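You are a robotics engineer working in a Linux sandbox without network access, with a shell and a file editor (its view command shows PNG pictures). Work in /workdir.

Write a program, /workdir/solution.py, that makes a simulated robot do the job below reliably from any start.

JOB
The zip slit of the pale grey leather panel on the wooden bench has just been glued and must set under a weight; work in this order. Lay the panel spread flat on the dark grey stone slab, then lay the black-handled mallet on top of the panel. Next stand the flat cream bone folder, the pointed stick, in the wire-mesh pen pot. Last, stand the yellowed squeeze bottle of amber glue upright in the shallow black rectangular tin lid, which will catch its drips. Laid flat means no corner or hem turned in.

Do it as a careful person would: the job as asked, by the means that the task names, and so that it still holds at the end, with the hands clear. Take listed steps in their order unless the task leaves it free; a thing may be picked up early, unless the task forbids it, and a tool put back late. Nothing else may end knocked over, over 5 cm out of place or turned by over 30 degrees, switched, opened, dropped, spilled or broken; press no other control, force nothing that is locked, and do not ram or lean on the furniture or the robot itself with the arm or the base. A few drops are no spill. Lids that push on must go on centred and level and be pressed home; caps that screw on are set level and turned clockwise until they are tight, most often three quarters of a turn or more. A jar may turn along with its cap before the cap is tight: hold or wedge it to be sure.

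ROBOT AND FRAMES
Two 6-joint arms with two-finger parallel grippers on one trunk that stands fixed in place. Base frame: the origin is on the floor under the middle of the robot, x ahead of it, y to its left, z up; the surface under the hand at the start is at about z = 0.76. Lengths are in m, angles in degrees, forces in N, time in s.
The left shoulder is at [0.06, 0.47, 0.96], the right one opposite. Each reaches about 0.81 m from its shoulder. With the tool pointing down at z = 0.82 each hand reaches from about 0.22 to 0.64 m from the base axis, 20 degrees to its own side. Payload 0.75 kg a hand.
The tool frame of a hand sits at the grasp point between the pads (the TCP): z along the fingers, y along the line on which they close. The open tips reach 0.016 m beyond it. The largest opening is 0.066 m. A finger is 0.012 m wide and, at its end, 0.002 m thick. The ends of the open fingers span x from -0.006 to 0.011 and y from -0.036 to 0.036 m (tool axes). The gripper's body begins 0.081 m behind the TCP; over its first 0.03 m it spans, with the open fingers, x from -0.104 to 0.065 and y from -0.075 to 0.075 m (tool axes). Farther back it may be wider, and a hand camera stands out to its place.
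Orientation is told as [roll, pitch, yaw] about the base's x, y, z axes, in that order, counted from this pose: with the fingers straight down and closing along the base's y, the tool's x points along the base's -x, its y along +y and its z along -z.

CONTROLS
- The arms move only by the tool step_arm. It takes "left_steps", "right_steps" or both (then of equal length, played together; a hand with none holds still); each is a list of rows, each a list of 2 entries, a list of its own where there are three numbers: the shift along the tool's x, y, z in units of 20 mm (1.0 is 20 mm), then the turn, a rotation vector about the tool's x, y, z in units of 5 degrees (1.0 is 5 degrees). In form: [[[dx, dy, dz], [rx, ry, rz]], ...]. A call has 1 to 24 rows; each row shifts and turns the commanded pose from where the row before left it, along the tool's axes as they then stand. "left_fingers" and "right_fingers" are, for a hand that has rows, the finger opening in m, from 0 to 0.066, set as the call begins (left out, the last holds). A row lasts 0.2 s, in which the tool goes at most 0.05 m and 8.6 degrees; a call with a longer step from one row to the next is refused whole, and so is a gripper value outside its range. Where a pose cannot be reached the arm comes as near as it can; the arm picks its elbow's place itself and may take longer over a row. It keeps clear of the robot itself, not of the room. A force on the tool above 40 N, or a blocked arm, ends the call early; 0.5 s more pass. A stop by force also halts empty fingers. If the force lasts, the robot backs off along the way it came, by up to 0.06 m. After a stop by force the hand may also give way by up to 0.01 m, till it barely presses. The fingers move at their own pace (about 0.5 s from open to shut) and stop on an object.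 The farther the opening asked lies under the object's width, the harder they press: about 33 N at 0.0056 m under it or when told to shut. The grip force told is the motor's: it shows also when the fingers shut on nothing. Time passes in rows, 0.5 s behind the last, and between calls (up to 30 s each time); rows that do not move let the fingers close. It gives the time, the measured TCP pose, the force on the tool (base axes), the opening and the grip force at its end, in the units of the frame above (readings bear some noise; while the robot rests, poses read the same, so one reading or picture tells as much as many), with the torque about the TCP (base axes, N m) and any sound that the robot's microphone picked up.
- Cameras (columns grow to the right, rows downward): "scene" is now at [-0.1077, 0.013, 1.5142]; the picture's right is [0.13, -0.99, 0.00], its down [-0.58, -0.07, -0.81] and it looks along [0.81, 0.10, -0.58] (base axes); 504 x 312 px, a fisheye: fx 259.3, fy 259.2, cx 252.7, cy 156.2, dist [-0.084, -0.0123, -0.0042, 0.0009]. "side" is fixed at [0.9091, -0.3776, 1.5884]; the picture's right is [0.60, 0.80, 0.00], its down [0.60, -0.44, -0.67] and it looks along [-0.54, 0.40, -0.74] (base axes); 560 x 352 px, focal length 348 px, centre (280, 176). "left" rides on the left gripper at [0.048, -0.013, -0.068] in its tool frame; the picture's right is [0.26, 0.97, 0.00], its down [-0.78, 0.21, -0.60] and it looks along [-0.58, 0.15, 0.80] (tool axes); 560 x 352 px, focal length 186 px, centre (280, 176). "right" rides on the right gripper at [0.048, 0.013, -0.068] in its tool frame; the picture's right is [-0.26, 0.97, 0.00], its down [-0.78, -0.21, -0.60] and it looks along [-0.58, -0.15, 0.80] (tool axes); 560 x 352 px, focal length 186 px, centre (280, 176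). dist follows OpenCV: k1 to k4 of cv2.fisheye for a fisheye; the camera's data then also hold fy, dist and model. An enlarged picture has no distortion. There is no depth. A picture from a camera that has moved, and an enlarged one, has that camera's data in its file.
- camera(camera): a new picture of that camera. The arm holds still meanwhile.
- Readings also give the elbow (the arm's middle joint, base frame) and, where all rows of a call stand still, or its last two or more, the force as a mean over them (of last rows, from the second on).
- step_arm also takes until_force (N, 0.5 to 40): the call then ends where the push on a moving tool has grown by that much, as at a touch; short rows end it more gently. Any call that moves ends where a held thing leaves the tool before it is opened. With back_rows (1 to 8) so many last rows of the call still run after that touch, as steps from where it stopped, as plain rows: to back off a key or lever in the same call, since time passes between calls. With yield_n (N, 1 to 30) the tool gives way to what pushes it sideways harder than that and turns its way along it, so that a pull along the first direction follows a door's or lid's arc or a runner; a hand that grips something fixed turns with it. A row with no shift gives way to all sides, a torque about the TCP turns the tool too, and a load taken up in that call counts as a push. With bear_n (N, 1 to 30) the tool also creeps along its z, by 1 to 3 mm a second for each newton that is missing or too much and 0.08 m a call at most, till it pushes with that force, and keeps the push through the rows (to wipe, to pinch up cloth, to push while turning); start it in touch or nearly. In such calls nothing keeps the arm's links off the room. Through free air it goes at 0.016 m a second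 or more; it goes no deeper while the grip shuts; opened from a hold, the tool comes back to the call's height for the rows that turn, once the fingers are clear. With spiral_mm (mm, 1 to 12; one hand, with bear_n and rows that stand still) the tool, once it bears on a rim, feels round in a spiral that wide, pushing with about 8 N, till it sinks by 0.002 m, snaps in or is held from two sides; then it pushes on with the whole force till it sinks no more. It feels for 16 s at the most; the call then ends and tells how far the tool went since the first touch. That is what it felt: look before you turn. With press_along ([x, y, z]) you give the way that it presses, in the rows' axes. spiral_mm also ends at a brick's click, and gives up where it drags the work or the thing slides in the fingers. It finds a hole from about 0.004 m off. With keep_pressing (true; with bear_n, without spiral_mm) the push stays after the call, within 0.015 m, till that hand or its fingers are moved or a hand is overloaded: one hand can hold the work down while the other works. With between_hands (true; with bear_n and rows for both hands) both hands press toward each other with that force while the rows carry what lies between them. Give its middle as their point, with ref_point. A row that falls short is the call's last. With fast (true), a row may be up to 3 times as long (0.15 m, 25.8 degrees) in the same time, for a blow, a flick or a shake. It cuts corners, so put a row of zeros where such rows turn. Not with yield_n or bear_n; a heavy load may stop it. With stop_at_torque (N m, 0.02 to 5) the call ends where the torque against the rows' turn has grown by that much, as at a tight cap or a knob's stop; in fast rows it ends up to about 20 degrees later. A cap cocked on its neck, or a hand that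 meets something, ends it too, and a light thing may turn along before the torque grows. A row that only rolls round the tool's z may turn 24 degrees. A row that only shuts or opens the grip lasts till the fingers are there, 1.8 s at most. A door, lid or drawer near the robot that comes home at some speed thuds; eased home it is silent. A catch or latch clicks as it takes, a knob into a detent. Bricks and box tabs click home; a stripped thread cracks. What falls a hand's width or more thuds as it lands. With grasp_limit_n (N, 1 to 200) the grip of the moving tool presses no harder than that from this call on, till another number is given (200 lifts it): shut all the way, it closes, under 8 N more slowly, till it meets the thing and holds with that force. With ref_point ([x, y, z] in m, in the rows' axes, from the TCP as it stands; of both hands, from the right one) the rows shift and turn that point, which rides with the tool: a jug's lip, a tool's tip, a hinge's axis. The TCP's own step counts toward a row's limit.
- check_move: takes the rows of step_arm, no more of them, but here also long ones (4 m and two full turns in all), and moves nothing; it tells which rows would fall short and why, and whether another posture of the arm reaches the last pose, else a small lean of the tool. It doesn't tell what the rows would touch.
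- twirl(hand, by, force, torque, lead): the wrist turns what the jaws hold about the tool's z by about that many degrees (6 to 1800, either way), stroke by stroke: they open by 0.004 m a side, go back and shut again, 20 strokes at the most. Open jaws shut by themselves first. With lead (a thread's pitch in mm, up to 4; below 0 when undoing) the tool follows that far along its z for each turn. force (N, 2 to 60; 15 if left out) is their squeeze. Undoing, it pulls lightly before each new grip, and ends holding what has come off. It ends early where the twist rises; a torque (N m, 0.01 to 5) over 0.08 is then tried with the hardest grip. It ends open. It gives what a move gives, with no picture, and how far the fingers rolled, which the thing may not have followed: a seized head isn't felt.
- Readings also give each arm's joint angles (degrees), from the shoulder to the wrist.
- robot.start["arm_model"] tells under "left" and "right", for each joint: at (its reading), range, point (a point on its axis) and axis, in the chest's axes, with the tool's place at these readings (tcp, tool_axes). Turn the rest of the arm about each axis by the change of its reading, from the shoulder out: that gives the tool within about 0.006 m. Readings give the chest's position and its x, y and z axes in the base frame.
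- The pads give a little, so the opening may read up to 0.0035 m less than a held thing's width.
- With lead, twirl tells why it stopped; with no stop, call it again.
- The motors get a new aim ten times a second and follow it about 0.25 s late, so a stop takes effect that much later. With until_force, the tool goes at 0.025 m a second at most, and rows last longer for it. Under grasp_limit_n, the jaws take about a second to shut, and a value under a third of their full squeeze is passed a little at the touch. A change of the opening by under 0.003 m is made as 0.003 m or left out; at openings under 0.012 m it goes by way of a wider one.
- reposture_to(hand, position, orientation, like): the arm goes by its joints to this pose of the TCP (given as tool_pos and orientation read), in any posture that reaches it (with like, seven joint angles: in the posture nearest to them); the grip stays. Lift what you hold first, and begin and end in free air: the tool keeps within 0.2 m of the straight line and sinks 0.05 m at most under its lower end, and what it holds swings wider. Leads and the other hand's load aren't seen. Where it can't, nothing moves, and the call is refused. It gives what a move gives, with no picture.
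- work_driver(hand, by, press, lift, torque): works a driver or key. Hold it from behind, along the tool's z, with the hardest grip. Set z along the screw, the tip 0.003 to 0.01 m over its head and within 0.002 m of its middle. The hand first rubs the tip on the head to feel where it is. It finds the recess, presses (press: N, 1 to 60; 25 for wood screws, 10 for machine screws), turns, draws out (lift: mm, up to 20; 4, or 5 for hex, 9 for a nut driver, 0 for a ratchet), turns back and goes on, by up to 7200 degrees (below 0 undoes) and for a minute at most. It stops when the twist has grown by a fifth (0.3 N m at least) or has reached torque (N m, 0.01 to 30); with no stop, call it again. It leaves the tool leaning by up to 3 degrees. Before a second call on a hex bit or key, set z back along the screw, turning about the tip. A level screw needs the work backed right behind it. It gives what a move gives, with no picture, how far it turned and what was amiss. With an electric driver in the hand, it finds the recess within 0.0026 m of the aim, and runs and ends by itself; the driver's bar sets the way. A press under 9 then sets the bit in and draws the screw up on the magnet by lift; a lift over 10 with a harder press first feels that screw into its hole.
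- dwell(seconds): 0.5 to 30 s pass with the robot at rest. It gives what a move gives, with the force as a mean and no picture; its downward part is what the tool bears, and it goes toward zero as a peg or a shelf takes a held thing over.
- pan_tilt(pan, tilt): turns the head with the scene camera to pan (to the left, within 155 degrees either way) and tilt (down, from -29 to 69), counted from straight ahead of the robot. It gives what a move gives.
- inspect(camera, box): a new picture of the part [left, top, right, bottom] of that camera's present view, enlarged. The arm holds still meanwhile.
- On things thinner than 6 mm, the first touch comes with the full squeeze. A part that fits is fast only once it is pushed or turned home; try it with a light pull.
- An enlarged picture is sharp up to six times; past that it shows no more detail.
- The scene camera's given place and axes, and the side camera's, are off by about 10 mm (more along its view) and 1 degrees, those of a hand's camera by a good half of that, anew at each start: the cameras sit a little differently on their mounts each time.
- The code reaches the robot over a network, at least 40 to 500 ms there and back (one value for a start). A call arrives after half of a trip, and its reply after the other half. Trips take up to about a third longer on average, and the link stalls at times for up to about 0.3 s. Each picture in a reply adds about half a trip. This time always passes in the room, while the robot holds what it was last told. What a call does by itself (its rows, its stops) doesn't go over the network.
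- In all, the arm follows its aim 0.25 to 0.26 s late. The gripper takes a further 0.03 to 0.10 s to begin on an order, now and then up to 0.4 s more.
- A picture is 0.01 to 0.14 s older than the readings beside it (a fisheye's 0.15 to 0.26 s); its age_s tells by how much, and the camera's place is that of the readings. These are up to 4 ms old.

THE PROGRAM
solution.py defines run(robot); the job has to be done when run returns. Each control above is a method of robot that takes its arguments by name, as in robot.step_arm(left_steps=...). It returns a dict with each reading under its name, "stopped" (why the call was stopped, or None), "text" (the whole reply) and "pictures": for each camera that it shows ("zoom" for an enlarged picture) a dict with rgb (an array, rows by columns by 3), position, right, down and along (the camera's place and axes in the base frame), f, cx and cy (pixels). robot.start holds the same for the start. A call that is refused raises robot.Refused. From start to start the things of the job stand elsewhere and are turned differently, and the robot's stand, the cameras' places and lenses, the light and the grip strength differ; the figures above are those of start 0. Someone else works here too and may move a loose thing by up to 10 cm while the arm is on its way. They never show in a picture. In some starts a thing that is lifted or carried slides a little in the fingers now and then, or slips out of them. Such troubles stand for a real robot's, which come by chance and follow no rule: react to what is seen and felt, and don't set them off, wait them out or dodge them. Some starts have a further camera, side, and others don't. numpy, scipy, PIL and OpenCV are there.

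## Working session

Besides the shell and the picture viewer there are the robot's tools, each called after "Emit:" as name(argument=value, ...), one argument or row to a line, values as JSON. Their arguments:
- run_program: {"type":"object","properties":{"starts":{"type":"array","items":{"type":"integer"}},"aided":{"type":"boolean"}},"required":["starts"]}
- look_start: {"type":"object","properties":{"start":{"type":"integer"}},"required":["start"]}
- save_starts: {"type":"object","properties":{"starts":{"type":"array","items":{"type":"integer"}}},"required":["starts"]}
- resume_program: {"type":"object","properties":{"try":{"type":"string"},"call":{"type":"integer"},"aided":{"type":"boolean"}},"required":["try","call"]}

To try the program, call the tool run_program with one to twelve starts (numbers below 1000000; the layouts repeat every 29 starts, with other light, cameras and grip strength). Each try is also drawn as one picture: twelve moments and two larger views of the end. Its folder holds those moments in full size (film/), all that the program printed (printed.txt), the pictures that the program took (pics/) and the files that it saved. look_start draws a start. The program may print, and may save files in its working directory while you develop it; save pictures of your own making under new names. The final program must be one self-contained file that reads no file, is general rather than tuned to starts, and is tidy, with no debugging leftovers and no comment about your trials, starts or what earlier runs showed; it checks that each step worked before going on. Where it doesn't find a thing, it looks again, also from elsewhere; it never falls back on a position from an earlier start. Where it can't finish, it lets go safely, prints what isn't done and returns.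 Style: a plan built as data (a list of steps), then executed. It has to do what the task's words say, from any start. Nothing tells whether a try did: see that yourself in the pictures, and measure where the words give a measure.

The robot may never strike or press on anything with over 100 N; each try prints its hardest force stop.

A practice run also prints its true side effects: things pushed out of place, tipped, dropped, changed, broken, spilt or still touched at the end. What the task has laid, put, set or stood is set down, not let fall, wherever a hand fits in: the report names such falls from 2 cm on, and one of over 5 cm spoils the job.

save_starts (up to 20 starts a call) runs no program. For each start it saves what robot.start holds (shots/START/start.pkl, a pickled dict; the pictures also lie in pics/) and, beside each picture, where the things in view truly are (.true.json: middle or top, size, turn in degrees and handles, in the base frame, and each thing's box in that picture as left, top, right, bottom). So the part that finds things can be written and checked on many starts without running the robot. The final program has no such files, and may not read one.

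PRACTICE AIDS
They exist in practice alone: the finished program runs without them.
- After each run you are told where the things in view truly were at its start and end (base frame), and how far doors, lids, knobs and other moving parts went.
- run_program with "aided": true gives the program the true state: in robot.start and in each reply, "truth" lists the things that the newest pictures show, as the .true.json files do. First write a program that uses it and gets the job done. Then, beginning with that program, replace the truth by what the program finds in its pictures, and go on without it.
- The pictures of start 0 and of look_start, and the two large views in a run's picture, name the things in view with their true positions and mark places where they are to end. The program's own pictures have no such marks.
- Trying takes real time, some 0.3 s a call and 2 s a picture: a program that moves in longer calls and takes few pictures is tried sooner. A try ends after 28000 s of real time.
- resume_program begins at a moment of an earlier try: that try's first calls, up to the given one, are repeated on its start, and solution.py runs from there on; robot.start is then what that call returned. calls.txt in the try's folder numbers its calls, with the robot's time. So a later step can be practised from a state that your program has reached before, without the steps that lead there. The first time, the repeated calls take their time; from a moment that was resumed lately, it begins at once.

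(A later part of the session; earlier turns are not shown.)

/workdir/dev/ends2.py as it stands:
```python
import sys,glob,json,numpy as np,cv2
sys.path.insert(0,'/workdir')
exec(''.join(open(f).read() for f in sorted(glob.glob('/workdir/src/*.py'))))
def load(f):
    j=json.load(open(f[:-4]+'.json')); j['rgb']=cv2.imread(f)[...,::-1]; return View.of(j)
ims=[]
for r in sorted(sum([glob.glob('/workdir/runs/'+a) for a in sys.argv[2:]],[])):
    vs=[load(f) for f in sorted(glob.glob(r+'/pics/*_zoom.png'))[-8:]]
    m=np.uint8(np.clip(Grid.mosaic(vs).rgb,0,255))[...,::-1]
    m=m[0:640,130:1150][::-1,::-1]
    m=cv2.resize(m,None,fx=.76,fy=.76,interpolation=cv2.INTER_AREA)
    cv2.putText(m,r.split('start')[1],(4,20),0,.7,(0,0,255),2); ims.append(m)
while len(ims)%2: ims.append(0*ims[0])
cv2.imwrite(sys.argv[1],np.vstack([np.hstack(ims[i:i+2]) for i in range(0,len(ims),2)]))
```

Emit:
run_program(
  starts=[224,225,226,227,228,5003,17211,48880,130457,402119,777001,950326],
  aided=false,
)

```text
start 224: the program ran to its end; ended at 489 s after 396 calls; force stops 0; side effects: none; picture: runs/045_start224/film.png
truly, at the start (base frame, m): bag panel in work middle [0.28, -0.317, 0.761], its own corners [[0.191, -0.234, 0.761], [0.222, -0.423, 0.762], [0.353, -0.402, 0.761], [0.322, -0.213, 0.761]], 100% lying open; granite slab top [0.337, -0.088, 0.789], turned 86.0 degrees; two-faced mallet middle [0.763, -0.171, 0.772], turned 93.0 degrees; blunt bone folder middle [0.261, 0.107, 0.763], turned -31.0 degrees; pen pot top [0.43, 0.16, 0.764], turned 154.0 degrees; used glue bottle middle [0.511, 0.044, 0.819], turned -106.0 degrees; ink pad lid top [0.403, -0.43, 0.764], turned -96.0 degrees; nozzle cap of the used glue bottle middle [0.511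, 0.044, 0.898], turned -106.0 degrees; pen pot middle [0.43, 0.16, 0.809], turned 154.0 degrees; granite slab middle [0.337, -0.088, 0.775], turned 86.0 degrees; pad of work tickets middle [0.63, 0.185, 0.763], turned -84.0 degrees; lift-off lid of the ink pad middle [0.403, -0.43, 0.765], turned -96.0 degrees; pencil middle [0.58, 0.36, 0.764], turned -80.0 degrees
truly, at the end (base frame, m): bag panel in work middle [0.345, -0.076, 0.791], its own corners [[0.284, 0.029, 0.794], [0.259, -0.161, 0.791], [0.391, -0.178, 0.79], [0.414, 0.012, 0.792]], 100% lying open; granite slab top [0.337, -0.088, 0.789], turned 86.0 degrees; two-faced mallet middle [0.356, -0.124, 0.803], turned 25.0 degrees; blunt bone folder middle [0.434, 0.134, 0.837], turned 80.0 degrees; pen pot top [0.43, 0.16, 0.764], turned 154.0 degrees; used glue bottle middle [0.407, -0.432, 0.823], turned 160.0 degrees; ink pad lid top [0.406, -0.431, 0.764], turned -98.0 degrees; nozzle cap of the used glue bottle middle [0.407, -0.432, 0.901], turned 160.0 degrees; lift-off lid of the ink pad middle [0.406, -0.431, 0.765], turned -98.0 degrees; glue brush middle [0.335, -0.776, 0.765], turned -87.0 degrees; lid of the glue pot middle [0.36, -0.85, 0.818], turned -90.0 degrees
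truly, parts that move: drying fan vanes turns from 0 (shut) to 180 (open) degrees: 0 at the start, 0 to 0 on the way, 0 at the end
While trying to bring the panel onto the slab: stopped in row 4 (right hand): the held thing left the tool.
While trying to bring the panel onto the slab: stopped in row 4 (right hand): the held thing left the tool.
While trying to bring the panel onto the slab: stopped in row 3 (right hand): the held thing left the tool.
While trying to bring the panel onto the slab: stopped in row 3 (right hand): the held thing left the tool.
While trying to bring the panel onto the slab: stopped in row 3 (right hand): the held thing left the tool.
The job is done.

start 225: the program ran to its end; ended at 297 s after 283 calls; force stops 0; side effects: none; picture: runs/045_start225/film.png
truly, at the start (base frame, m): bag panel in work middle [0.33, -0.267, 0.761], its own corners [[0.241, -0.184, 0.761], [0.272, -0.373, 0.762], [0.403, -0.352, 0.761], [0.372, -0.163, 0.761]], 100% lying open; granite slab top [0.372, -0.023, 0.789], turned -160.0 degrees; two-faced mallet middle [0.63, -0.11, 0.772], turned 144.0 degrees; blunt bone folder middle [0.315, 0.235, 0.763], turned 116.0 degrees; pen pot top [0.42, 0.235, 0.764], turned 101.0 degrees; used glue bottle middle [0.522, 0.227, 0.819], turned 170.0 degrees; ink pad lid top [0.535, -0.373, 0.764], turned -108.0 degrees; pen pot middle [0.42, 0.235, 0.809], turned 101.0 degrees; nozzle cap of the used glue bottle middle [0.522, 0.227, 0.898], turned 170.0 degrees; granite slab middle [0.372, -0.023, 0.775], turned -160.0 degrees; lift-off lid of the ink pad middle [0.535, -0.373, 0.765], turned -108.0 degrees; pad of work tickets middle [0.68, 0.235, 0.763], turned -84.0 degrees
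truly, at the end (base frame, m): bag panel in work middle [0.386, -0.023, 0.791], its own corners [[0.286, 0.044, 0.79], [0.348, -0.137, 0.791], [0.473, -0.093, 0.791], [0.407, 0.087, 0.791]], 100% lying open; granite slab top [0.372, -0.023, 0.789], turned -160.0 degrees; two-faced mallet middle [0.352, -0.006, 0.803], turned -131.0 degrees; blunt bone folder middle [0.434, 0.258, 0.838], turned -100.0 degrees; used glue bottle middle [0.534, -0.374, 0.823], turned 177.0 degrees; ink pad lid top [0.535, -0.373, 0.764], turned -108.0 degrees; nozzle cap of the used glue bottle middle [0.534, -0.374, 0.901], turned 177.0 degrees; glue brush middle [0.385, -0.726, 0.765], turned -87.0 degrees; lid of the glue pot middle [0.41, -0.8, 0.818], turned -90.0 degrees; pen pot middle [0.42, 0.235, 0.809], turned 101.0 degrees; lift-off lid of the ink pad middle [0.535, -0.373, 0.765], turned -108.0 degrees; glue pot middle [0.41, -0.8, 0.791], turned -90.0 degrees
The job is done.

start 226: the program ran to its end; ended at 370 s after 353 calls; force stops 0; side effects: none; picture: runs/045_start226/film.png
truly, at the start (base frame, m): bag panel in work middle [0.33, -0.217, 0.761], its own corners [[0.241, -0.134, 0.761], [0.272, -0.323, 0.762], [0.403, -0.302, 0.761], [0.372, -0.113, 0.761]], 100% lying open; granite slab top [0.355, 0.033, 0.789], turned -89.0 degrees; two-faced mallet middle [0.6, -0.112, 0.772], turned 0.0 degrees; blunt bone folder middle [0.375, 0.185, 0.763], turned 170.0 degrees; pen pot top [0.409, 0.299, 0.764], turned -45.0 degrees; used glue bottle middle [0.651, 0.075, 0.819], turned -46.0 degrees; ink pad lid top [0.456, -0.294, 0.764], turned -84.0 degrees; granite slab middle [0.355, 0.033, 0.775], turned -89.0 degrees; lift-off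 lid of the ink pad middle [0.456, -0.294, 0.765], turned -84.0 degrees; pen pot middle [0.409, 0.299, 0.809], turned -45.0 degrees; nozzle cap of the used glue bottle middle [0.651, 0.075, 0.898], turned -46.0 degrees
truly, at the end (base frame, m): bag panel in work middle [0.362, 0.03, 0.791], its own corners [[0.29, 0.128, 0.796], [0.286, -0.064, 0.791], [0.418, -0.066, 0.791], [0.421, 0.125, 0.792]], 100% lying open; granite slab top [0.355, 0.033, 0.789], turned -89.0 degrees; two-faced mallet middle [0.346, -0.015, 0.803], turned -9.0 degrees; blunt bone folder middle [0.419, 0.324, 0.838], turned -117.0 degrees; pen pot top [0.409, 0.299, 0.764], turned -45.0 degrees; used glue bottle middle [0.459, -0.295, 0.823], turned -77.0 degrees; ink pad lid top [0.456, -0.294, 0.764], turned -84.0 degrees; nozzle cap of the used glue bottle middle [0.459, -0.295, 0.901], turned -77.0 degrees; glue brush middle [0.385, -0.676, 0.765], turned -87.0 degrees; pen pot middle [0.409, 0.299, 0.809], turned -45.0 degrees; lid of the glue pot middle [0.41, -0.75, 0.818], turned -90.0 degrees; glue pot middle [0.41, -0.75, 0.791], turned -90.0 degrees; lift-off lid of the ink pad middle [0.456, -0.294, 0.765], turned -84.0 degrees; steel star stamp middle [0.38, -0.819, 0.767], turned -90.0 degrees
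The job is done.

start 227: the program ran to its end; ended at 307 s after 277 calls; force stops 0; side effects: none; picture: runs/045_start227/film.png
truly, at the start (base frame, m): bag panel in work middle [0.28, -0.217, 0.761], its own corners [[0.191, -0.134, 0.761], [0.222, -0.323, 0.762], [0.353, -0.302, 0.761], [0.322, -0.113, 0.761]], 100% lying open; granite slab top [0.325, 0.004, 0.789], turned -93.0 degrees; two-faced mallet middle [0.632, -0.147, 0.772], turned 140.0 degrees; blunt bone folder middle [0.273, 0.226, 0.763], turned -106.0 degrees; pen pot top [0.476, 0.3, 0.764], turned 119.0 degrees; used glue bottle middle [0.628, 0.136, 0.819], turned 75.0 degrees; ink pad lid top [0.415, -0.23, 0.764], turned -90.0 degrees; lift-off lid of the ink pad middle [0.415, -0.23, 0.765], turned -90.0 degrees; granite slab middle [0.325, 0.004, 0.775], turned -93.0 degrees; pen pot middle [0.476, 0.3, 0.809], turned 119.0 degrees; nozzle cap of the used glue bottle middle [0.628, 0.136, 0.898], turned 75.0 degrees; pad of work tickets middle [0.63, 0.285, 0.763], turned -84.0 degrees
truly, at the end (base frame, m): bag panel in work middle [0.334, -0.001, 0.791], its own corners [[0.269, 0.1, 0.791], [0.253, -0.092, 0.791], [0.385, -0.101, 0.791], [0.398, 0.09, 0.791]], 100% lying open; granite slab top [0.325, 0.004, 0.789], turned -93.0 degrees; two-faced mallet middle [0.332, 0.028, 0.803], turned 166.0 degrees; blunt bone folder middle [0.488, 0.276, 0.837], turned 119.0 degrees; pen pot top [0.476, 0.3, 0.764], turned 119.0 degrees; used glue bottle middle [0.41, -0.23, 0.823], turned 71.0 degrees; ink pad lid top [0.415, -0.23, 0.764], turned -90.0 degrees; glue brush middle [0.335, -0.676, 0.765], turned -87.0 degrees; lid of the glue pot middle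 [0.36, -0.75, 0.818], turned -90.0 degrees; nozzle cap of the used glue bottle middle [0.41, -0.23, 0.901], turned 71.0 degrees; glue pot middle [0.36, -0.75, 0.791], turned -90.0 degrees; nozzle cap of the new glue bottle middle [0.5, -0.75, 0.898], turned -70.0 degrees; pen pot middle [0.476, 0.3, 0.809], turned 119.0 degrees; new glue bottle middle [0.5, -0.75, 0.819], turned -70.0 degrees; lift-off lid of the ink pad middle [0.415, -0.23, 0.765], turned -90.0 degrees; steel star stamp middle [0.33, -0.819, 0.767], turned -90.0 degrees
The job is done.

start 228: the program ran to its end; ended at 377 s after 241 calls; force stops 0; side effects: none; picture: runs/045_start228/film.png
truly, at the start (base frame, m): bag panel in work middle [0.33, -0.267, 0.761], its own corners [[0.241, -0.184, 0.761], [0.272, -0.373, 0.762], [0.403, -0.352, 0.761], [0.372, -0.163, 0.761]], 100% lying open; granite slab top [0.4, -0.02, 0.789], turned -90.0 degrees; two-faced mallet middle [0.686, -0.319, 0.772], turned -4.0 degrees; blunt bone folder middle [0.351, 0.203, 0.763], turned 136.0 degrees; pen pot top [0.573, 0.151, 0.764], turned 112.0 degrees; used glue bottle middle [0.563, 0.018, 0.819], turned 52.0 degrees; ink pad lid top [0.456, -0.296, 0.764], turned 82.0 degrees; nozzle cap of the used glue bottle middle [0.563, 0.018, 0.898], turned 52.0 degrees; granite slab middle [0.4, -0.02, 0.775], turned -90.0 degrees; pen pot middle [0.573, 0.151, 0.809], turned 112.0 degrees; lift-off lid of the ink pad middle [0.456, -0.296, 0.765], turned 82.0 degrees
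truly, at the end (base frame, m): bag panel in work middle [0.407, -0.029, 0.791], its own corners [[0.329, 0.063, 0.797], [0.338, -0.128, 0.79], [0.471, -0.121, 0.791], [0.459, 0.071, 0.792]], 100% lying open; granite slab top [0.4, -0.02, 0.789], turned -90.0 degrees; two-faced mallet middle [0.385, -0.077, 0.802], turned -14.0 degrees; blunt bone folder middle [0.6, 0.166, 0.838], turned -135.0 degrees; pen pot top [0.576, 0.153, 0.764], turned 110.0 degrees; used glue bottle middle [0.455, -0.3, 0.823], turned -25.0 degrees; ink pad lid top [0.456, -0.296, 0.764], turned 82.0 degrees; nozzle cap of the used glue bottle middle [0.455, -0.3, 0.901], turned -25.0 degrees; glue brush middle [0.385, -0.726, 0.765], turned -87.0 degrees; lid of the glue pot middle [0.41, -0.8, 0.818], turned -90.0 degrees; lift-off lid of the ink pad middle [0.456, -0.296, 0.765], turned 82.0 degrees; glue pot middle [0.41, -0.8, 0.791], turned -90.0 degrees
The job is done.

start 5003: the program ran to its end; ended at 254 s after 253 calls; force stops 0; side effects: none; picture: runs/045_start5003/film.png
truly, at the start (base frame, m): bag panel in work middle [0.28, -0.317, 0.761], its own corners [[0.191, -0.234, 0.761], [0.222, -0.423, 0.762], [0.353, -0.402, 0.761], [0.322, -0.213, 0.761]], 100% lying open; granite slab top [0.351, -0.024, 0.789], turned -110.0 degrees; two-faced mallet middle [0.62, -0.372, 0.772], turned 46.0 degrees; blunt bone folder middle [0.265, 0.244, 0.763], turned 145.0 degrees; pen pot top [0.416, 0.177, 0.764], turned -175.0 degrees; used glue bottle middle [0.558, 0.008, 0.819], turned 152.0 degrees; ink pad lid top [0.421, -0.369, 0.764], turned 102.0 degrees; granite slab middle [0.351, -0.024, 0.775], turned -110.0 degrees; pen pot middle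 [0.416, 0.177, 0.809], turned -175.0 degrees; nozzle cap of the used glue bottle middle [0.558, 0.008, 0.898], turned 152.0 degrees; lift-off lid of the ink pad middle [0.421, -0.369, 0.765], turned 102.0 degrees; pad of work tickets middle [0.63, 0.185, 0.763], turned -84.0 degrees; pencil middle [0.58, 0.36, 0.764], turned -80.0 degrees
truly, at the end (base frame, m): bag panel in work middle [0.353, -0.031, 0.791], its own corners [[0.309, 0.081, 0.796], [0.255, -0.103, 0.791], [0.382, -0.139, 0.791], [0.435, 0.045, 0.791]], 100% lying open; granite slab top [0.351, -0.024, 0.789], turned -110.0 degrees; two-faced mallet middle [0.325, -0.053, 0.803], turned -36.0 degrees; blunt bone folder middle [0.44, 0.191, 0.838], turned -148.0 degrees; pen pot top [0.417, 0.177, 0.764], turned -175.0 degrees; used glue bottle middle [0.42, -0.37, 0.823], turned 76.0 degrees; ink pad lid top [0.421, -0.369, 0.764], turned 102.0 degrees; nozzle cap of the used glue bottle middle [0.42, -0.37, 0.901], turned 76.0 degrees; lift-off lid of the ink pad middle [0.421, -0.369, 0.765], turned 102.0 degrees; glue brush middle [0.335, -0.776, 0.765], turned -87.0 degrees; lid of the glue pot middle [0.36, -0.85, 0.818], turned -90.0 degrees; pen pot middle [0.417, 0.177, 0.809], turned -175.0 degrees; glue pot middle [0.36, -0.85, 0.791], turned -90.0 degrees
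truly, parts that move: drying fan vanes turns from 0 (shut) to 180 (open) degrees: 0 at the start, 0 to 0 on the way, 0 at the end
While trying to stand the folder in the pen pot: the folder is no longer where it was.
The job is done.

start 17211: the program ran to its end; ended at 430 s after 313 calls; force stops 0; side effects: none; picture: runs/045_start17211/film.png
truly, at the start (base frame, m): bag panel in work middle [0.33, -0.217, 0.761], its own corners [[0.241, -0.134, 0.761], [0.272, -0.323, 0.762], [0.403, -0.302, 0.761], [0.372, -0.113, 0.761]], 100% lying open; granite slab top [0.401, 0.009, 0.789], turned -88.0 degrees; two-faced mallet middle [0.678, -0.161, 0.772], turned 14.0 degrees; blunt bone folder middle [0.331, 0.145, 0.763], turned 7.0 degrees; pen pot top [0.524, 0.27, 0.764], turned 180.0 degrees; used glue bottle middle [0.612, 0.051, 0.819], turned 10.0 degrees; ink pad lid top [0.464, -0.193, 0.764], turned -89.0 degrees; granite slab middle [0.401, 0.009, 0.775], turned -88.0 degrees; pen pot middle [0.524, 0.27, 0.809], turned 180.0 degrees; nozzle cap of the used glue bottle middle [0.612, 0.051, 0.898], turned 10.0 degrees; lift-off lid of the ink pad middle [0.464, -0.193, 0.765], turned -89.0 degrees; pad of work tickets middle [0.68, 0.285, 0.763], turned -84.0 degrees
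truly, at the end (base frame, m): bag panel in work middle [0.406, 0.018, 0.791], its own corners [[0.329, 0.111, 0.794], [0.335, -0.081, 0.791], [0.468, -0.075, 0.791], [0.459, 0.116, 0.792]], 100% lying open; granite slab top [0.401, 0.009, 0.789], turned -88.0 degrees; two-faced mallet middle [0.372, -0.031, 0.803], turned -26.0 degrees; blunt bone folder middle [0.537, 0.247, 0.837], turned 113.0 degrees; pen pot top [0.524, 0.27, 0.764], turned 180.0 degrees; used glue bottle middle [0.468, -0.19, 0.823], turned -59.0 degrees; ink pad lid top [0.467, -0.192, 0.764], turned -91.0 degrees; glue brush middle [0.385, -0.676, 0.765], turned -87.0 degrees; lid of the glue pot middle [0.41, -0.75, 0.818], turned -90.0 degrees; glue pot middle [0.41, -0.75, 0.791], turned -90.0 degrees; nozzle cap of the used glue bottle middle [0.468, -0.19, 0.901], turned -59.0 degrees; nozzle cap of the new glue bottle middle [0.55, -0.75, 0.898], turned -70.0 degrees; pen pot middle [0.524, 0.27, 0.809], turned 180.0 degrees; steel star stamp middle [0.38, -0.819, 0.767], turned -90.0 degrees
The job is done.

start 48880: the program ran to its end; ended at 232 s after 238 calls; force stops 0; side effects: none; picture: runs/045_start48880/film.png
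truly, at the start (base frame, m): bag panel in work middle [0.28, -0.317, 0.761], its own corners [[0.191, -0.234, 0.761], [0.222, -0.423, 0.762], [0.353, -0.402, 0.761], [0.322, -0.213, 0.761]], 100% lying open; granite slab top [0.351, -0.024, 0.789], turned -110.0 degrees; two-faced mallet middle [0.62, -0.372, 0.772], turned 46.0 degrees; blunt bone folder middle [0.265, 0.244, 0.763], turned 145.0 degrees; pen pot top [0.416, 0.177, 0.764], turned -175.0 degrees; used glue bottle middle [0.558, 0.008, 0.819], turned 152.0 degrees; ink pad lid top [0.421, -0.369, 0.764], turned 102.0 degrees; pen pot middle [0.416, 0.177, 0.809], turned -175.0 degrees; granite slab middle [0.351, -0.024, 0.775], turned -110.0 degrees; nozzle cap of the used glue bottle middle [0.558, 0.008, 0.898], turned 152.0 degrees; lift-off lid of the ink pad middle [0.421, -0.369, 0.765], turned 102.0 degrees; pad of work tickets middle [0.63, 0.185, 0.763], turned -84.0 degrees; pencil middle [0.58, 0.36, 0.764], turned -80.0 degrees
truly, at the end (base frame, m): bag panel in work middle [0.362, -0.031, 0.791], its own corners [[0.329, 0.085, 0.792], [0.258, -0.093, 0.791], [0.381, -0.142, 0.791], [0.451, 0.037, 0.791]], 100% lying open; granite slab top [0.351, -0.024, 0.789], turned -110.0 degrees; two-faced mallet middle [0.314, -0.058, 0.803], turned -51.0 degrees; blunt bone folder middle [0.44, 0.191, 0.838], turned -148.0 degrees; pen pot top [0.417, 0.177, 0.764], turned -175.0 degrees; used glue bottle middle [0.419, -0.371, 0.823], turned 66.0 degrees; ink pad lid top [0.421, -0.369, 0.764], turned 102.0 degrees; nozzle cap of the used glue bottle middle [0.419, -0.371, 0.901], turned 66.0 degrees; lift-off lid of the ink pad middle [0.421, -0.369, 0.765], turned 102.0 degrees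; glue brush middle [0.335, -0.776, 0.765], turned -87.0 degrees; lid of the glue pot middle [0.36, -0.85, 0.818], turned -90.0 degrees; pen pot middle [0.417, 0.177, 0.809], turned -175.0 degrees
truly, parts that move: drying fan vanes turns from 0 (shut) to 180 (open) degrees: 0 at the start, 0 to 0 on the way, 0 at the end
The job is done.

start 130457: the program ran to its end; ended at 340 s after 266 calls; force stops 0; side effects: none; picture: runs/045_start130457/film.png
truly, at the start (base frame, m): bag panel in work middle [0.28, -0.317, 0.761], its own corners [[0.191, -0.234, 0.761], [0.222, -0.423, 0.762], [0.353, -0.402, 0.761], [0.322, -0.213, 0.761]], 100% lying open; granite slab top [0.351, -0.024, 0.789], turned -110.0 degrees; two-faced mallet middle [0.62, -0.372, 0.772], turned 46.0 degrees; blunt bone folder middle [0.265, 0.244, 0.763], turned 145.0 degrees; pen pot top [0.416, 0.177, 0.764], turned -175.0 degrees; used glue bottle middle [0.558, 0.008, 0.819], turned 152.0 degrees; ink pad lid top [0.421, -0.369, 0.764], turned 102.0 degrees; granite slab middle [0.351, -0.024, 0.775], turned -110.0 degrees; pen pot middle [0.416, 0.177, 0.809], turned -175.0 degrees; nozzle cap of the used glue bottle middle [0.558, 0.008, 0.898], turned 152.0 degrees; lift-off lid of the ink pad middle [0.421, -0.369, 0.765], turned 102.0 degrees; pad of work tickets middle [0.63, 0.185, 0.763], turned -84.0 degrees; pencil middle [0.58, 0.36, 0.764], turned -80.0 degrees
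truly, at the end (base frame, m): bag panel in work middle [0.362, -0.023, 0.791], its own corners [[0.325, 0.092, 0.794], [0.261, -0.089, 0.791], [0.386, -0.132, 0.791], [0.448, 0.049, 0.791]], 100% lying open; granite slab top [0.351, -0.024, 0.789], turned -110.0 degrees; two-faced mallet middle [0.314, -0.055, 0.803], turned -48.0 degrees; blunt bone folder middle [0.439, 0.192, 0.838], turned -158.0 degrees; pen pot top [0.416, 0.177, 0.764], turned -175.0 degrees; used glue bottle middle [0.422, -0.371, 0.823], turned 60.0 degrees; ink pad lid top [0.421, -0.369, 0.764], turned 102.0 degrees; nozzle cap of the used glue bottle middle [0.422, -0.371, 0.901], turned 60.0 degrees; lift-off lid of the ink pad middle [0.421, -0.369, 0.765], turned 102.0 degrees; glue brush middle [0.335, -0.776, 0.765], turned -87.0 degrees; lid of the glue pot middle [0.36, -0.85, 0.818], turned -90.0 degrees; pen pot middle [0.416, 0.177, 0.809], turned -175.0 degrees
truly, parts that move: drying fan vanes turns from 0 (shut) to 180 (open) degrees: 0 at the start, 0 to 0 on the way, 0 at the end
The job is done.

start 402119: the program ran to its end; ended at 330 s after 338 calls; force stops 1, the hardest at 40 N; side effects: none; picture: runs/045_start402119/film.png
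truly, at the start (base frame, m): bag panel in work middle [0.33, -0.267, 0.761], its own corners [[0.241, -0.184, 0.761], [0.272, -0.373, 0.762], [0.403, -0.352, 0.761], [0.372, -0.163, 0.761]], 100% lying open; granite slab top [0.388, -0.016, 0.789], turned 175.0 degrees; two-faced mallet middle [0.685, -0.191, 0.772], turned 113.0 degrees; blunt bone folder middle [0.324, 0.148, 0.763], turned 23.0 degrees; pen pot top [0.506, 0.166, 0.764], turned 55.0 degrees; used glue bottle middle [0.627, 0.118, 0.819], turned 74.0 degrees; ink pad lid top [0.473, -0.317, 0.764], turned 111.0 degrees; granite slab middle [0.388, -0.016, 0.775], turned 175.0 degrees; pen pot middle [0.506, 0.166, 0.809], turned 55.0 degrees; nozzle cap of the used glue bottle middle [0.627, 0.118, 0.898], turned 74.0 degrees; lift-off lid of the ink pad middle [0.473, -0.317, 0.765], turned 111.0 degrees; pad of work tickets middle [0.68, 0.235, 0.763], turned -84.0 degrees
truly, at the end (base frame, m): bag panel in work middle [0.393, -0.014, 0.791], its own corners [[0.328, 0.087, 0.793], [0.311, -0.104, 0.791], [0.443, -0.115, 0.791], [0.458, 0.077, 0.792]], 100% lying open; granite slab top [0.388, -0.016, 0.789], turned 175.0 degrees; two-faced mallet middle [0.419, -0.058, 0.803], turned 44.0 degrees; blunt bone folder middle [0.514, 0.14, 0.837], turned 91.0 degrees; pen pot top [0.507, 0.165, 0.764], turned 55.0 degrees; used glue bottle middle [0.476, -0.317, 0.823], turned 30.0 degrees; ink pad lid top [0.473, -0.317, 0.764], turned 111.0 degrees; nozzle cap of the used glue bottle middle [0.476, -0.317, 0.901], turned 30.0 degrees; glue brush middle [0.385, -0.726, 0.765], turned -87.0 degrees; lift-off lid of the ink pad middle [0.473, -0.317, 0.765], turned 111.0 degrees; lid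 of the glue pot middle [0.41, -0.8, 0.818], turned -90.0 degrees; glue pot middle [0.41, -0.8, 0.791], turned -90.0 degrees
While trying to stand the folder in the pen pot: the folder is no longer where it was.
The job is done.

start 777001: the program ran to its end; ended at 373 s after 245 calls; force stops 0; side effects: none; picture: runs/045_start777001/film.png
truly, at the start (base frame, m): bag panel in work middle [0.33, -0.367, 0.761], its own corners [[0.241, -0.284, 0.761], [0.272, -0.473, 0.762], [0.403, -0.452, 0.761], [0.372, -0.263, 0.761]], 100% lying open; granite slab top [0.349, -0.063, 0.789], turned -96.0 degrees; two-faced mallet middle [0.753, -0.281, 0.772], turned 50.0 degrees; blunt bone folder middle [0.316, 0.193, 0.763], turned 111.0 degrees; pen pot top [0.527, 0.086, 0.764], turned 175.0 degrees; used glue bottle middle [0.615, -0.112, 0.819], turned 55.0 degrees; ink pad lid top [0.445, -0.358, 0.764], turned 90.0 degrees; lift-off lid of the ink pad middle [0.445, -0.358, 0.765], turned 90.0 degrees; granite slab middle [0.349, -0.063, 0.775], turned -96.0 degrees; nozzle cap of the used glue bottle middle [0.615, -0.112, 0.898], turned 55.0 degrees; pen pot middle [0.527, 0.086, 0.809], turned 175.0 degrees
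truly, at the end (base frame, m): bag panel in work middle [0.352, -0.065, 0.791], its own corners [[0.287, 0.037, 0.794], [0.27, -0.154, 0.791], [0.402, -0.165, 0.791], [0.418, 0.026, 0.792]], 100% lying open; granite slab top [0.349, -0.063, 0.789], turned -96.0 degrees; two-faced mallet middle [0.34, -0.097, 0.803], turned -4.0 degrees; blunt bone folder middle [0.555, 0.092, 0.838], turned -161.0 degrees; used glue bottle middle [0.447, -0.359, 0.823], turned -22.0 degrees; ink pad lid top [0.445, -0.358, 0.764], turned 90.0 degrees; nozzle cap of the used glue bottle middle [0.447, -0.359, 0.901], turned -22.0 degrees; lift-off lid of the ink pad middle [0.445, -0.358, 0.765], turned 90.0 degrees
truly, parts that move: drying fan vanes turns from 0 (shut) to 180 (open) degrees: 0 at the start, 0 to 0 on the way, 0 at the end; drying fan speed dial turns from 0 (shut) to 120 (open) degrees: 0 at the start, 0 to 0 on the way, 0 at the end
The job is done.

start 950326: the program ran to its end; ended at 325 s after 278 calls; force stops 0; side effects: none; picture: runs/045_start950326/film.png
truly, at the start (base frame, m): bag panel in work middle [0.33, -0.267, 0.761], its own corners [[0.241, -0.184, 0.761], [0.272, -0.373, 0.762], [0.403, -0.352, 0.761], [0.372, -0.163, 0.761]], 100% lying open; granite slab top [0.4, -0.02, 0.789], turned -90.0 degrees; two-faced mallet middle [0.686, -0.319, 0.772], turned -4.0 degrees; blunt bone folder middle [0.351, 0.203, 0.763], turned 136.0 degrees; pen pot top [0.573, 0.151, 0.764], turned 112.0 degrees; used glue bottle middle [0.563, 0.018, 0.819], turned 52.0 degrees; ink pad lid top [0.456, -0.296, 0.764], turned 82.0 degrees; lift-off lid of the ink pad middle [0.456, -0.296, 0.765], turned 82.0 degrees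; granite slab middle [0.4, -0.02, 0.775], turned -90.0 degrees; nozzle cap of the used glue bottle middle [0.563, 0.018, 0.898], turned 52.0 degrees; pen pot middle [0.573, 0.151, 0.809], turned 112.0 degrees
truly, at the end (base frame, m): bag panel in work middle [0.417, -0.018, 0.791], its own corners [[0.346, 0.08, 0.797], [0.34, -0.112, 0.791], [0.473, -0.115, 0.791], [0.477, 0.076, 0.792]], 100% lying open; granite slab top [0.4, -0.02, 0.789], turned -90.0 degrees; two-faced mallet middle [0.401, -0.048, 0.803], turned -10.0 degrees; blunt bone folder middle [0.6, 0.164, 0.838], turned -147.0 degrees; pen pot top [0.576, 0.152, 0.764], turned 111.0 degrees; used glue bottle middle [0.456, -0.295, 0.823], turned -17.0 degrees; ink pad lid top [0.456, -0.296, 0.764], turned 82.0 degrees; nozzle cap of the used glue bottle middle [0.456, -0.295, 0.901], turned -17.0 degrees; glue brush middle [0.385, -0.726, 0.765], turned -87.0 degrees; lid of the glue pot middle [0.41, -0.8, 0.818], turned -90.0 degrees; lift-off lid of the ink pad middle [0.456, -0.296, 0.765], turned 82.0 degrees; glue pot middle [0.41, -0.8, 0.791], turned -90.0 degrees
The job is done.
```

```bash
cd /workdir && sed -i 's/fx=.76,fy=.76/fx=.52,fy=.52/; s/len(ims)%2/len(ims)%3/; s/ims\[i:i+2\]/ims[i:i+3]/; s/range(0,len(ims),2)/range(0,len(ims),3)/' dev/ends2.py && python dev/ends2.py dev/e1.png '044_*' && python dev/ends2.py dev/e2.png '045_*'
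```

```text
(no output)
```

View /workdir/dev/e1.png

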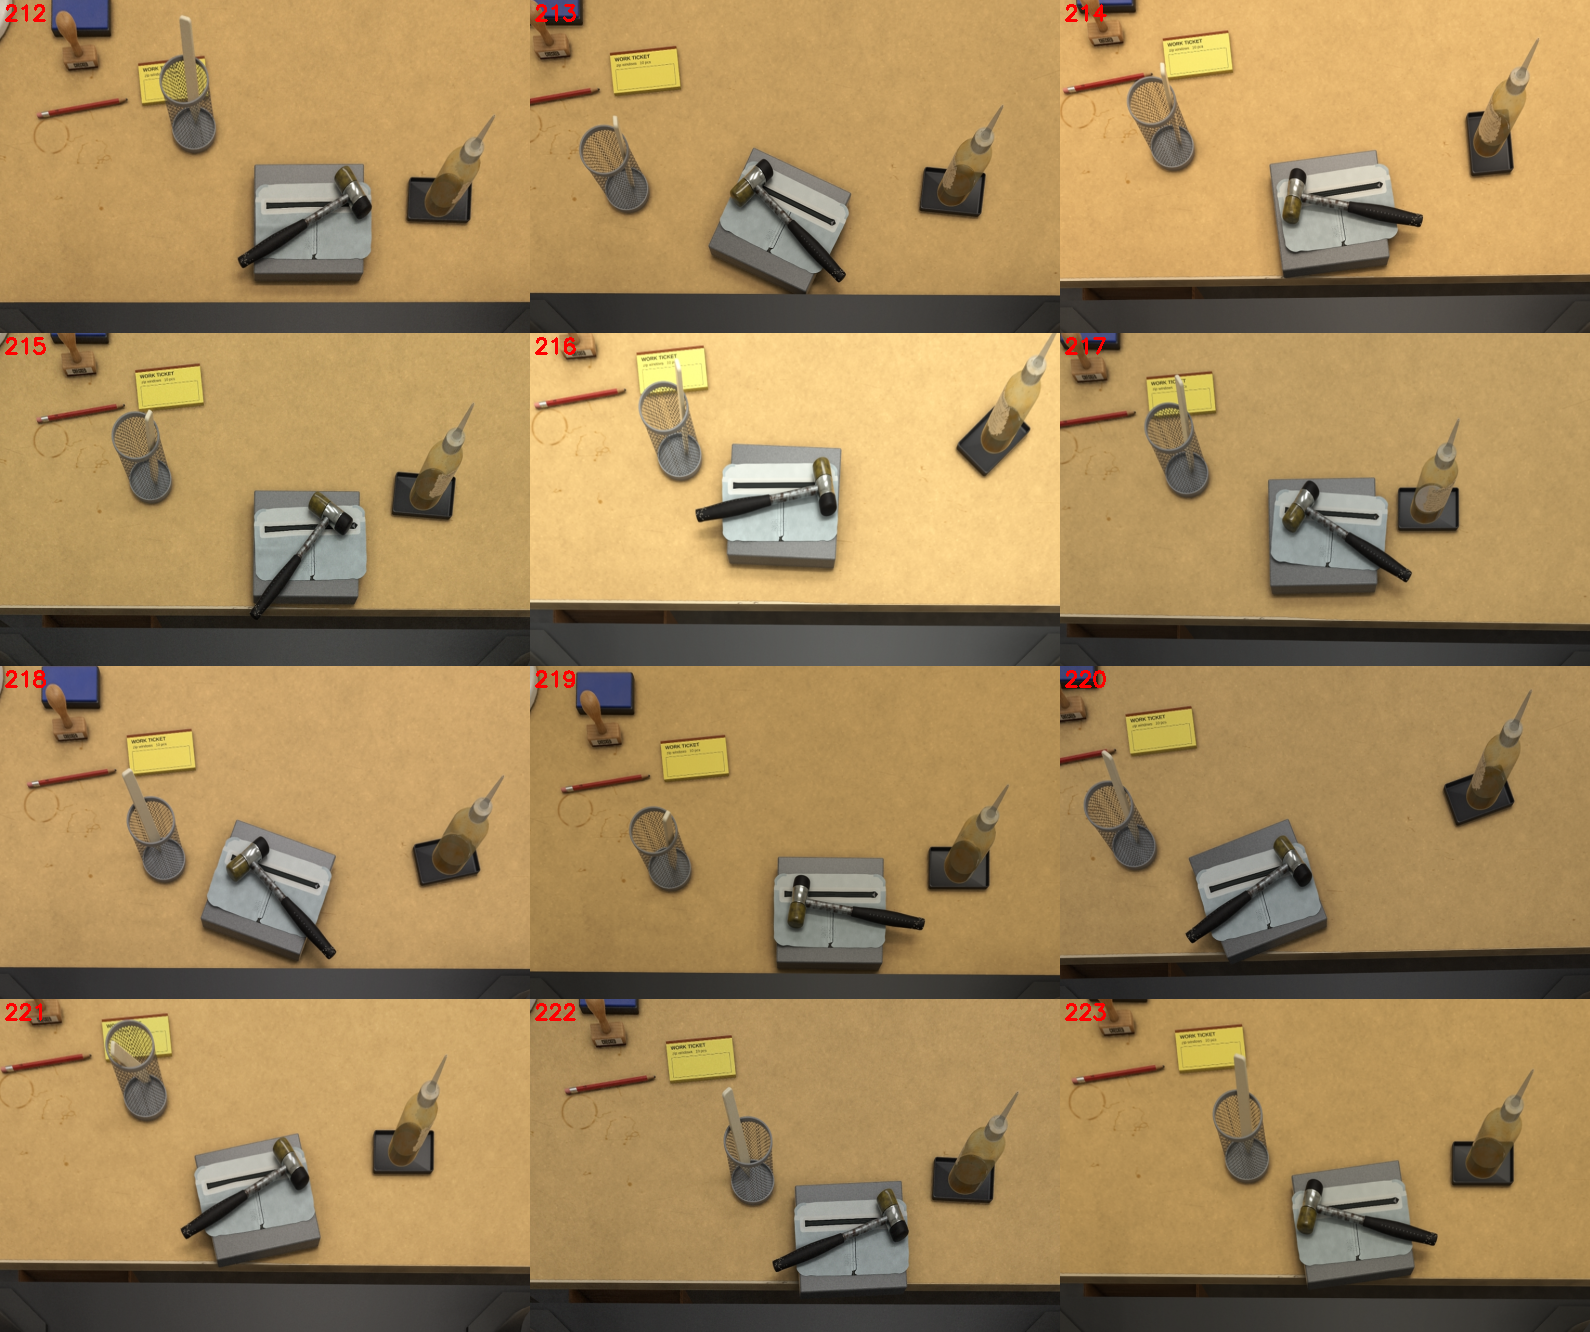

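View /workdir/dev/e2.png

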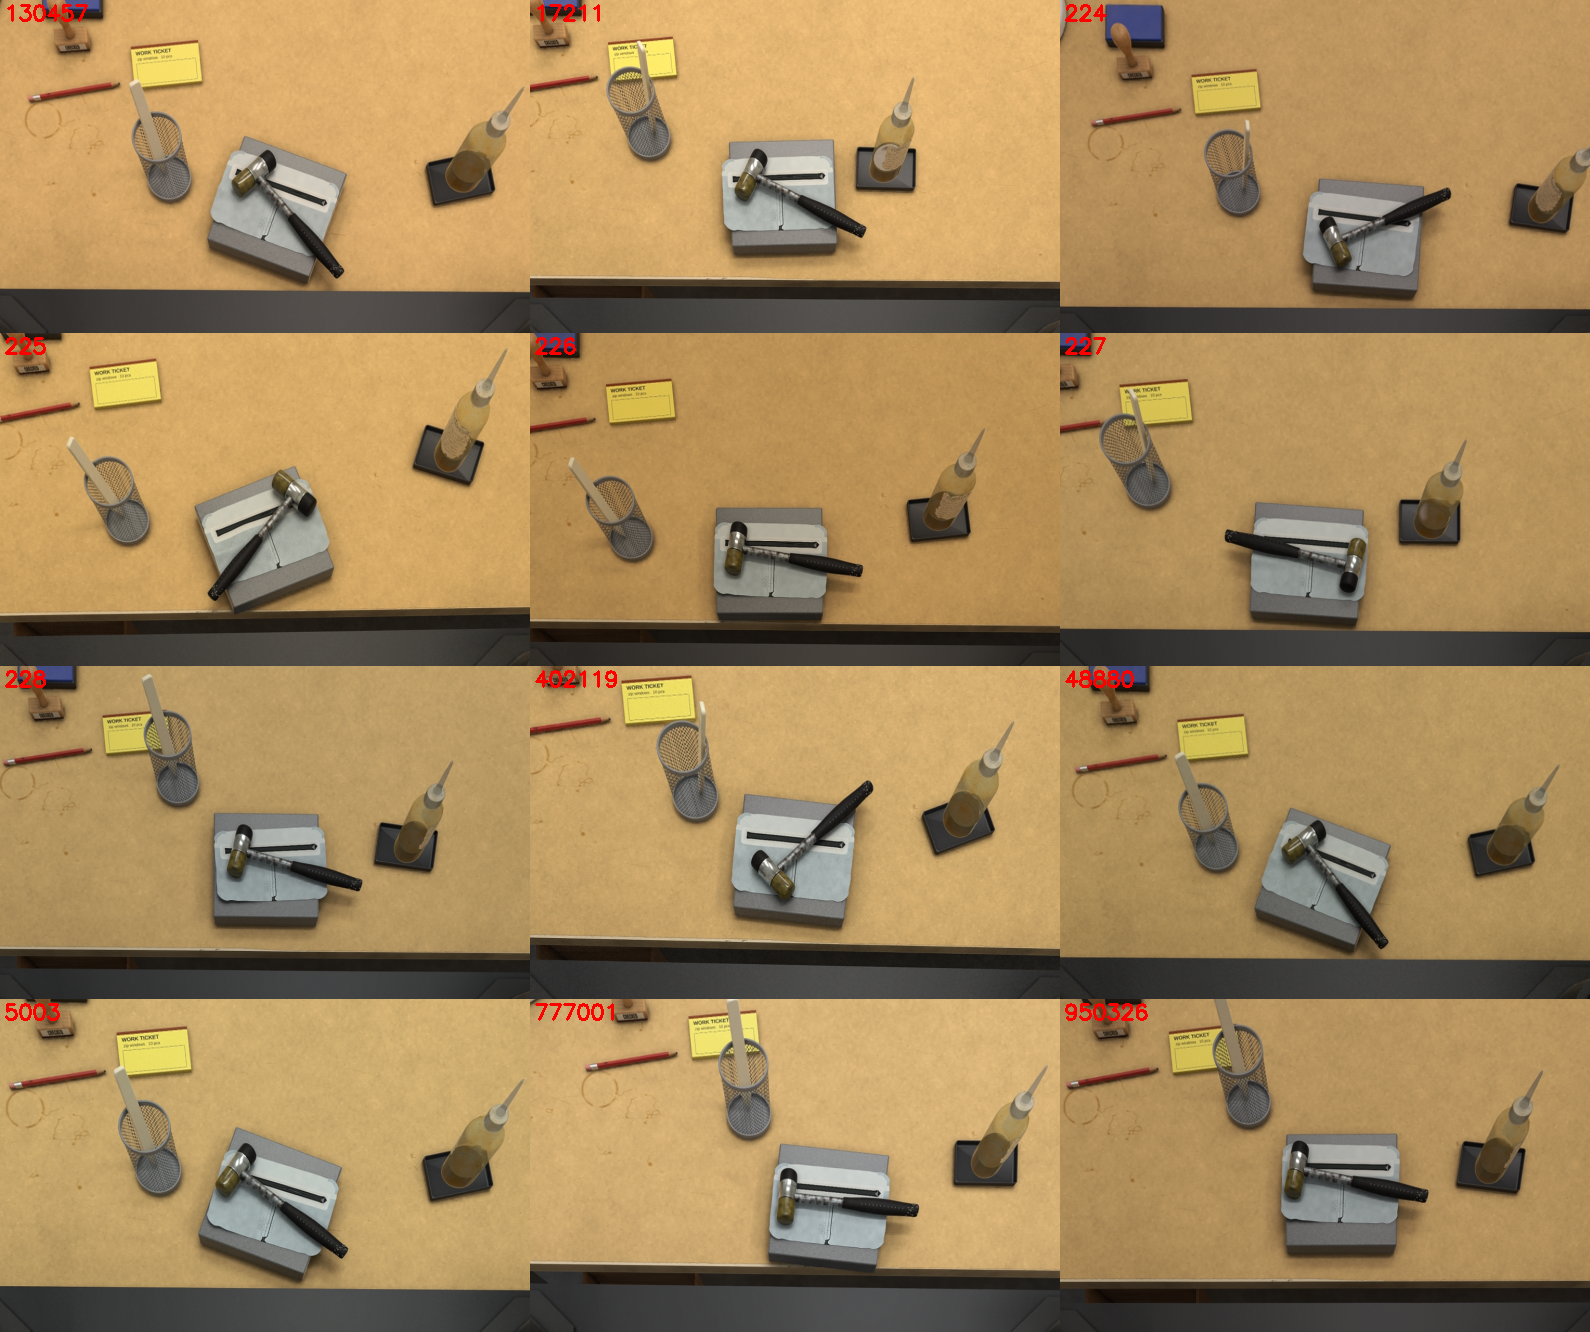

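```bash
cd /workdir && grep -n -v -E "inspect|camera" runs/045_start224/calls.txt | cut -c1-220 | sed -n 14,100p
```

```text
31:31 43.6 s step_arm
34:34 49.6 s step_arm
43:43 67.9 s step_arm
46:46 70.0 s step_arm
49:49 72.4 s step_arm
52:52 74.5 s step_arm
55:55 76.6 s step_arm
56:56 77.8 s step_arm
57:57 79.2 s step_arm
60:60 81.1 s step_arm
61:61 87.7 s step_arm
62:62 89.7 s step_arm
63:63 94.5 s step_arm
72:72 102.8 s step_arm
75:75 105.0 s step_arm
78:78 107.4 s step_arm
81:81 109.5 s step_arm
84:84 111.6 s step_arm
85:85 112.9 s step_arm
86:86 114.3 s step_arm
89:89 116.1 s step_arm
90:90 117.2 s step_arm
91:91 118.1 s step_arm
92:92 119.1 s step_arm
93:93 125.7 s step_arm
94:94 127.7 s step_arm
95:95 132.3 s step_arm
104:104 140.5 s step_arm
107:107 142.7 s step_arm
110:110 145.0 s step_arm
113:113 147.1 s step_arm
116:116 149.2 s step_arm
117:117 150.4 s step_arm
118:118 151.8 s step_arm
121:121 153.7 s step_arm
122:122 154.7 s step_arm
123:123 155.7 s step_arm
124:124 162.2 s step_arm
125:125 164.1 s step_arm
126:126 168.8 s step_arm
135:135 176.9 s step_arm
138:138 179.2 s step_arm
141:141 181.4 s step_arm
144:144 183.5 s step_arm
147:147 185.7 s step_arm
148:148 186.8 s step_arm
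149:149 188.2 s step_arm
152:152 190.1 s step_arm
153:153 196.7 s step_arm
154:154 198.5 s step_arm
155:155 202.9 s step_arm
164:164 210.7 s step_arm
167:167 212.9 s step_arm
170:170 215.3 s step_arm
173:173 217.4 s step_arm
176:176 219.5 s step_arm
177:177 220.7 s step_arm
178:178 221.9 s step_arm
181:181 223.7 s step_arm
182:182 224.7 s step_arm
183:183 225.7 s step_arm
184:184 226.6 s step_arm
185:185 227.6 s step_arm
186:186 234.2 s step_arm
187:187 236.1 s step_arm
188:188 240.4 s step_arm
197:197 247.4 s step_arm
200:200 249.6 s step_arm
203:203 251.9 s step_arm
206:206 254.1 s step_arm
209:209 256.2 s step_arm
210:210 257.4 s step_arm
211:211 258.7 s step_arm
214:214 260.6 s step_arm
215:215 261.6 s step_arm
216:216 262.6 s step_arm
217:217 265.7 s step_arm
218:218 268.3 s step_arm
219:219 269.3 s step_arm
220:220 272.1 s step_arm
221:221 274.7 s step_arm
222:222 276.2 s step_arm
223:223 277.4 s step_arm
224:224 284.0 s step_arm
225:225 285.2 s step_arm
226:226 287.2 s step_arm
227:227 288.6 s step_arm
```

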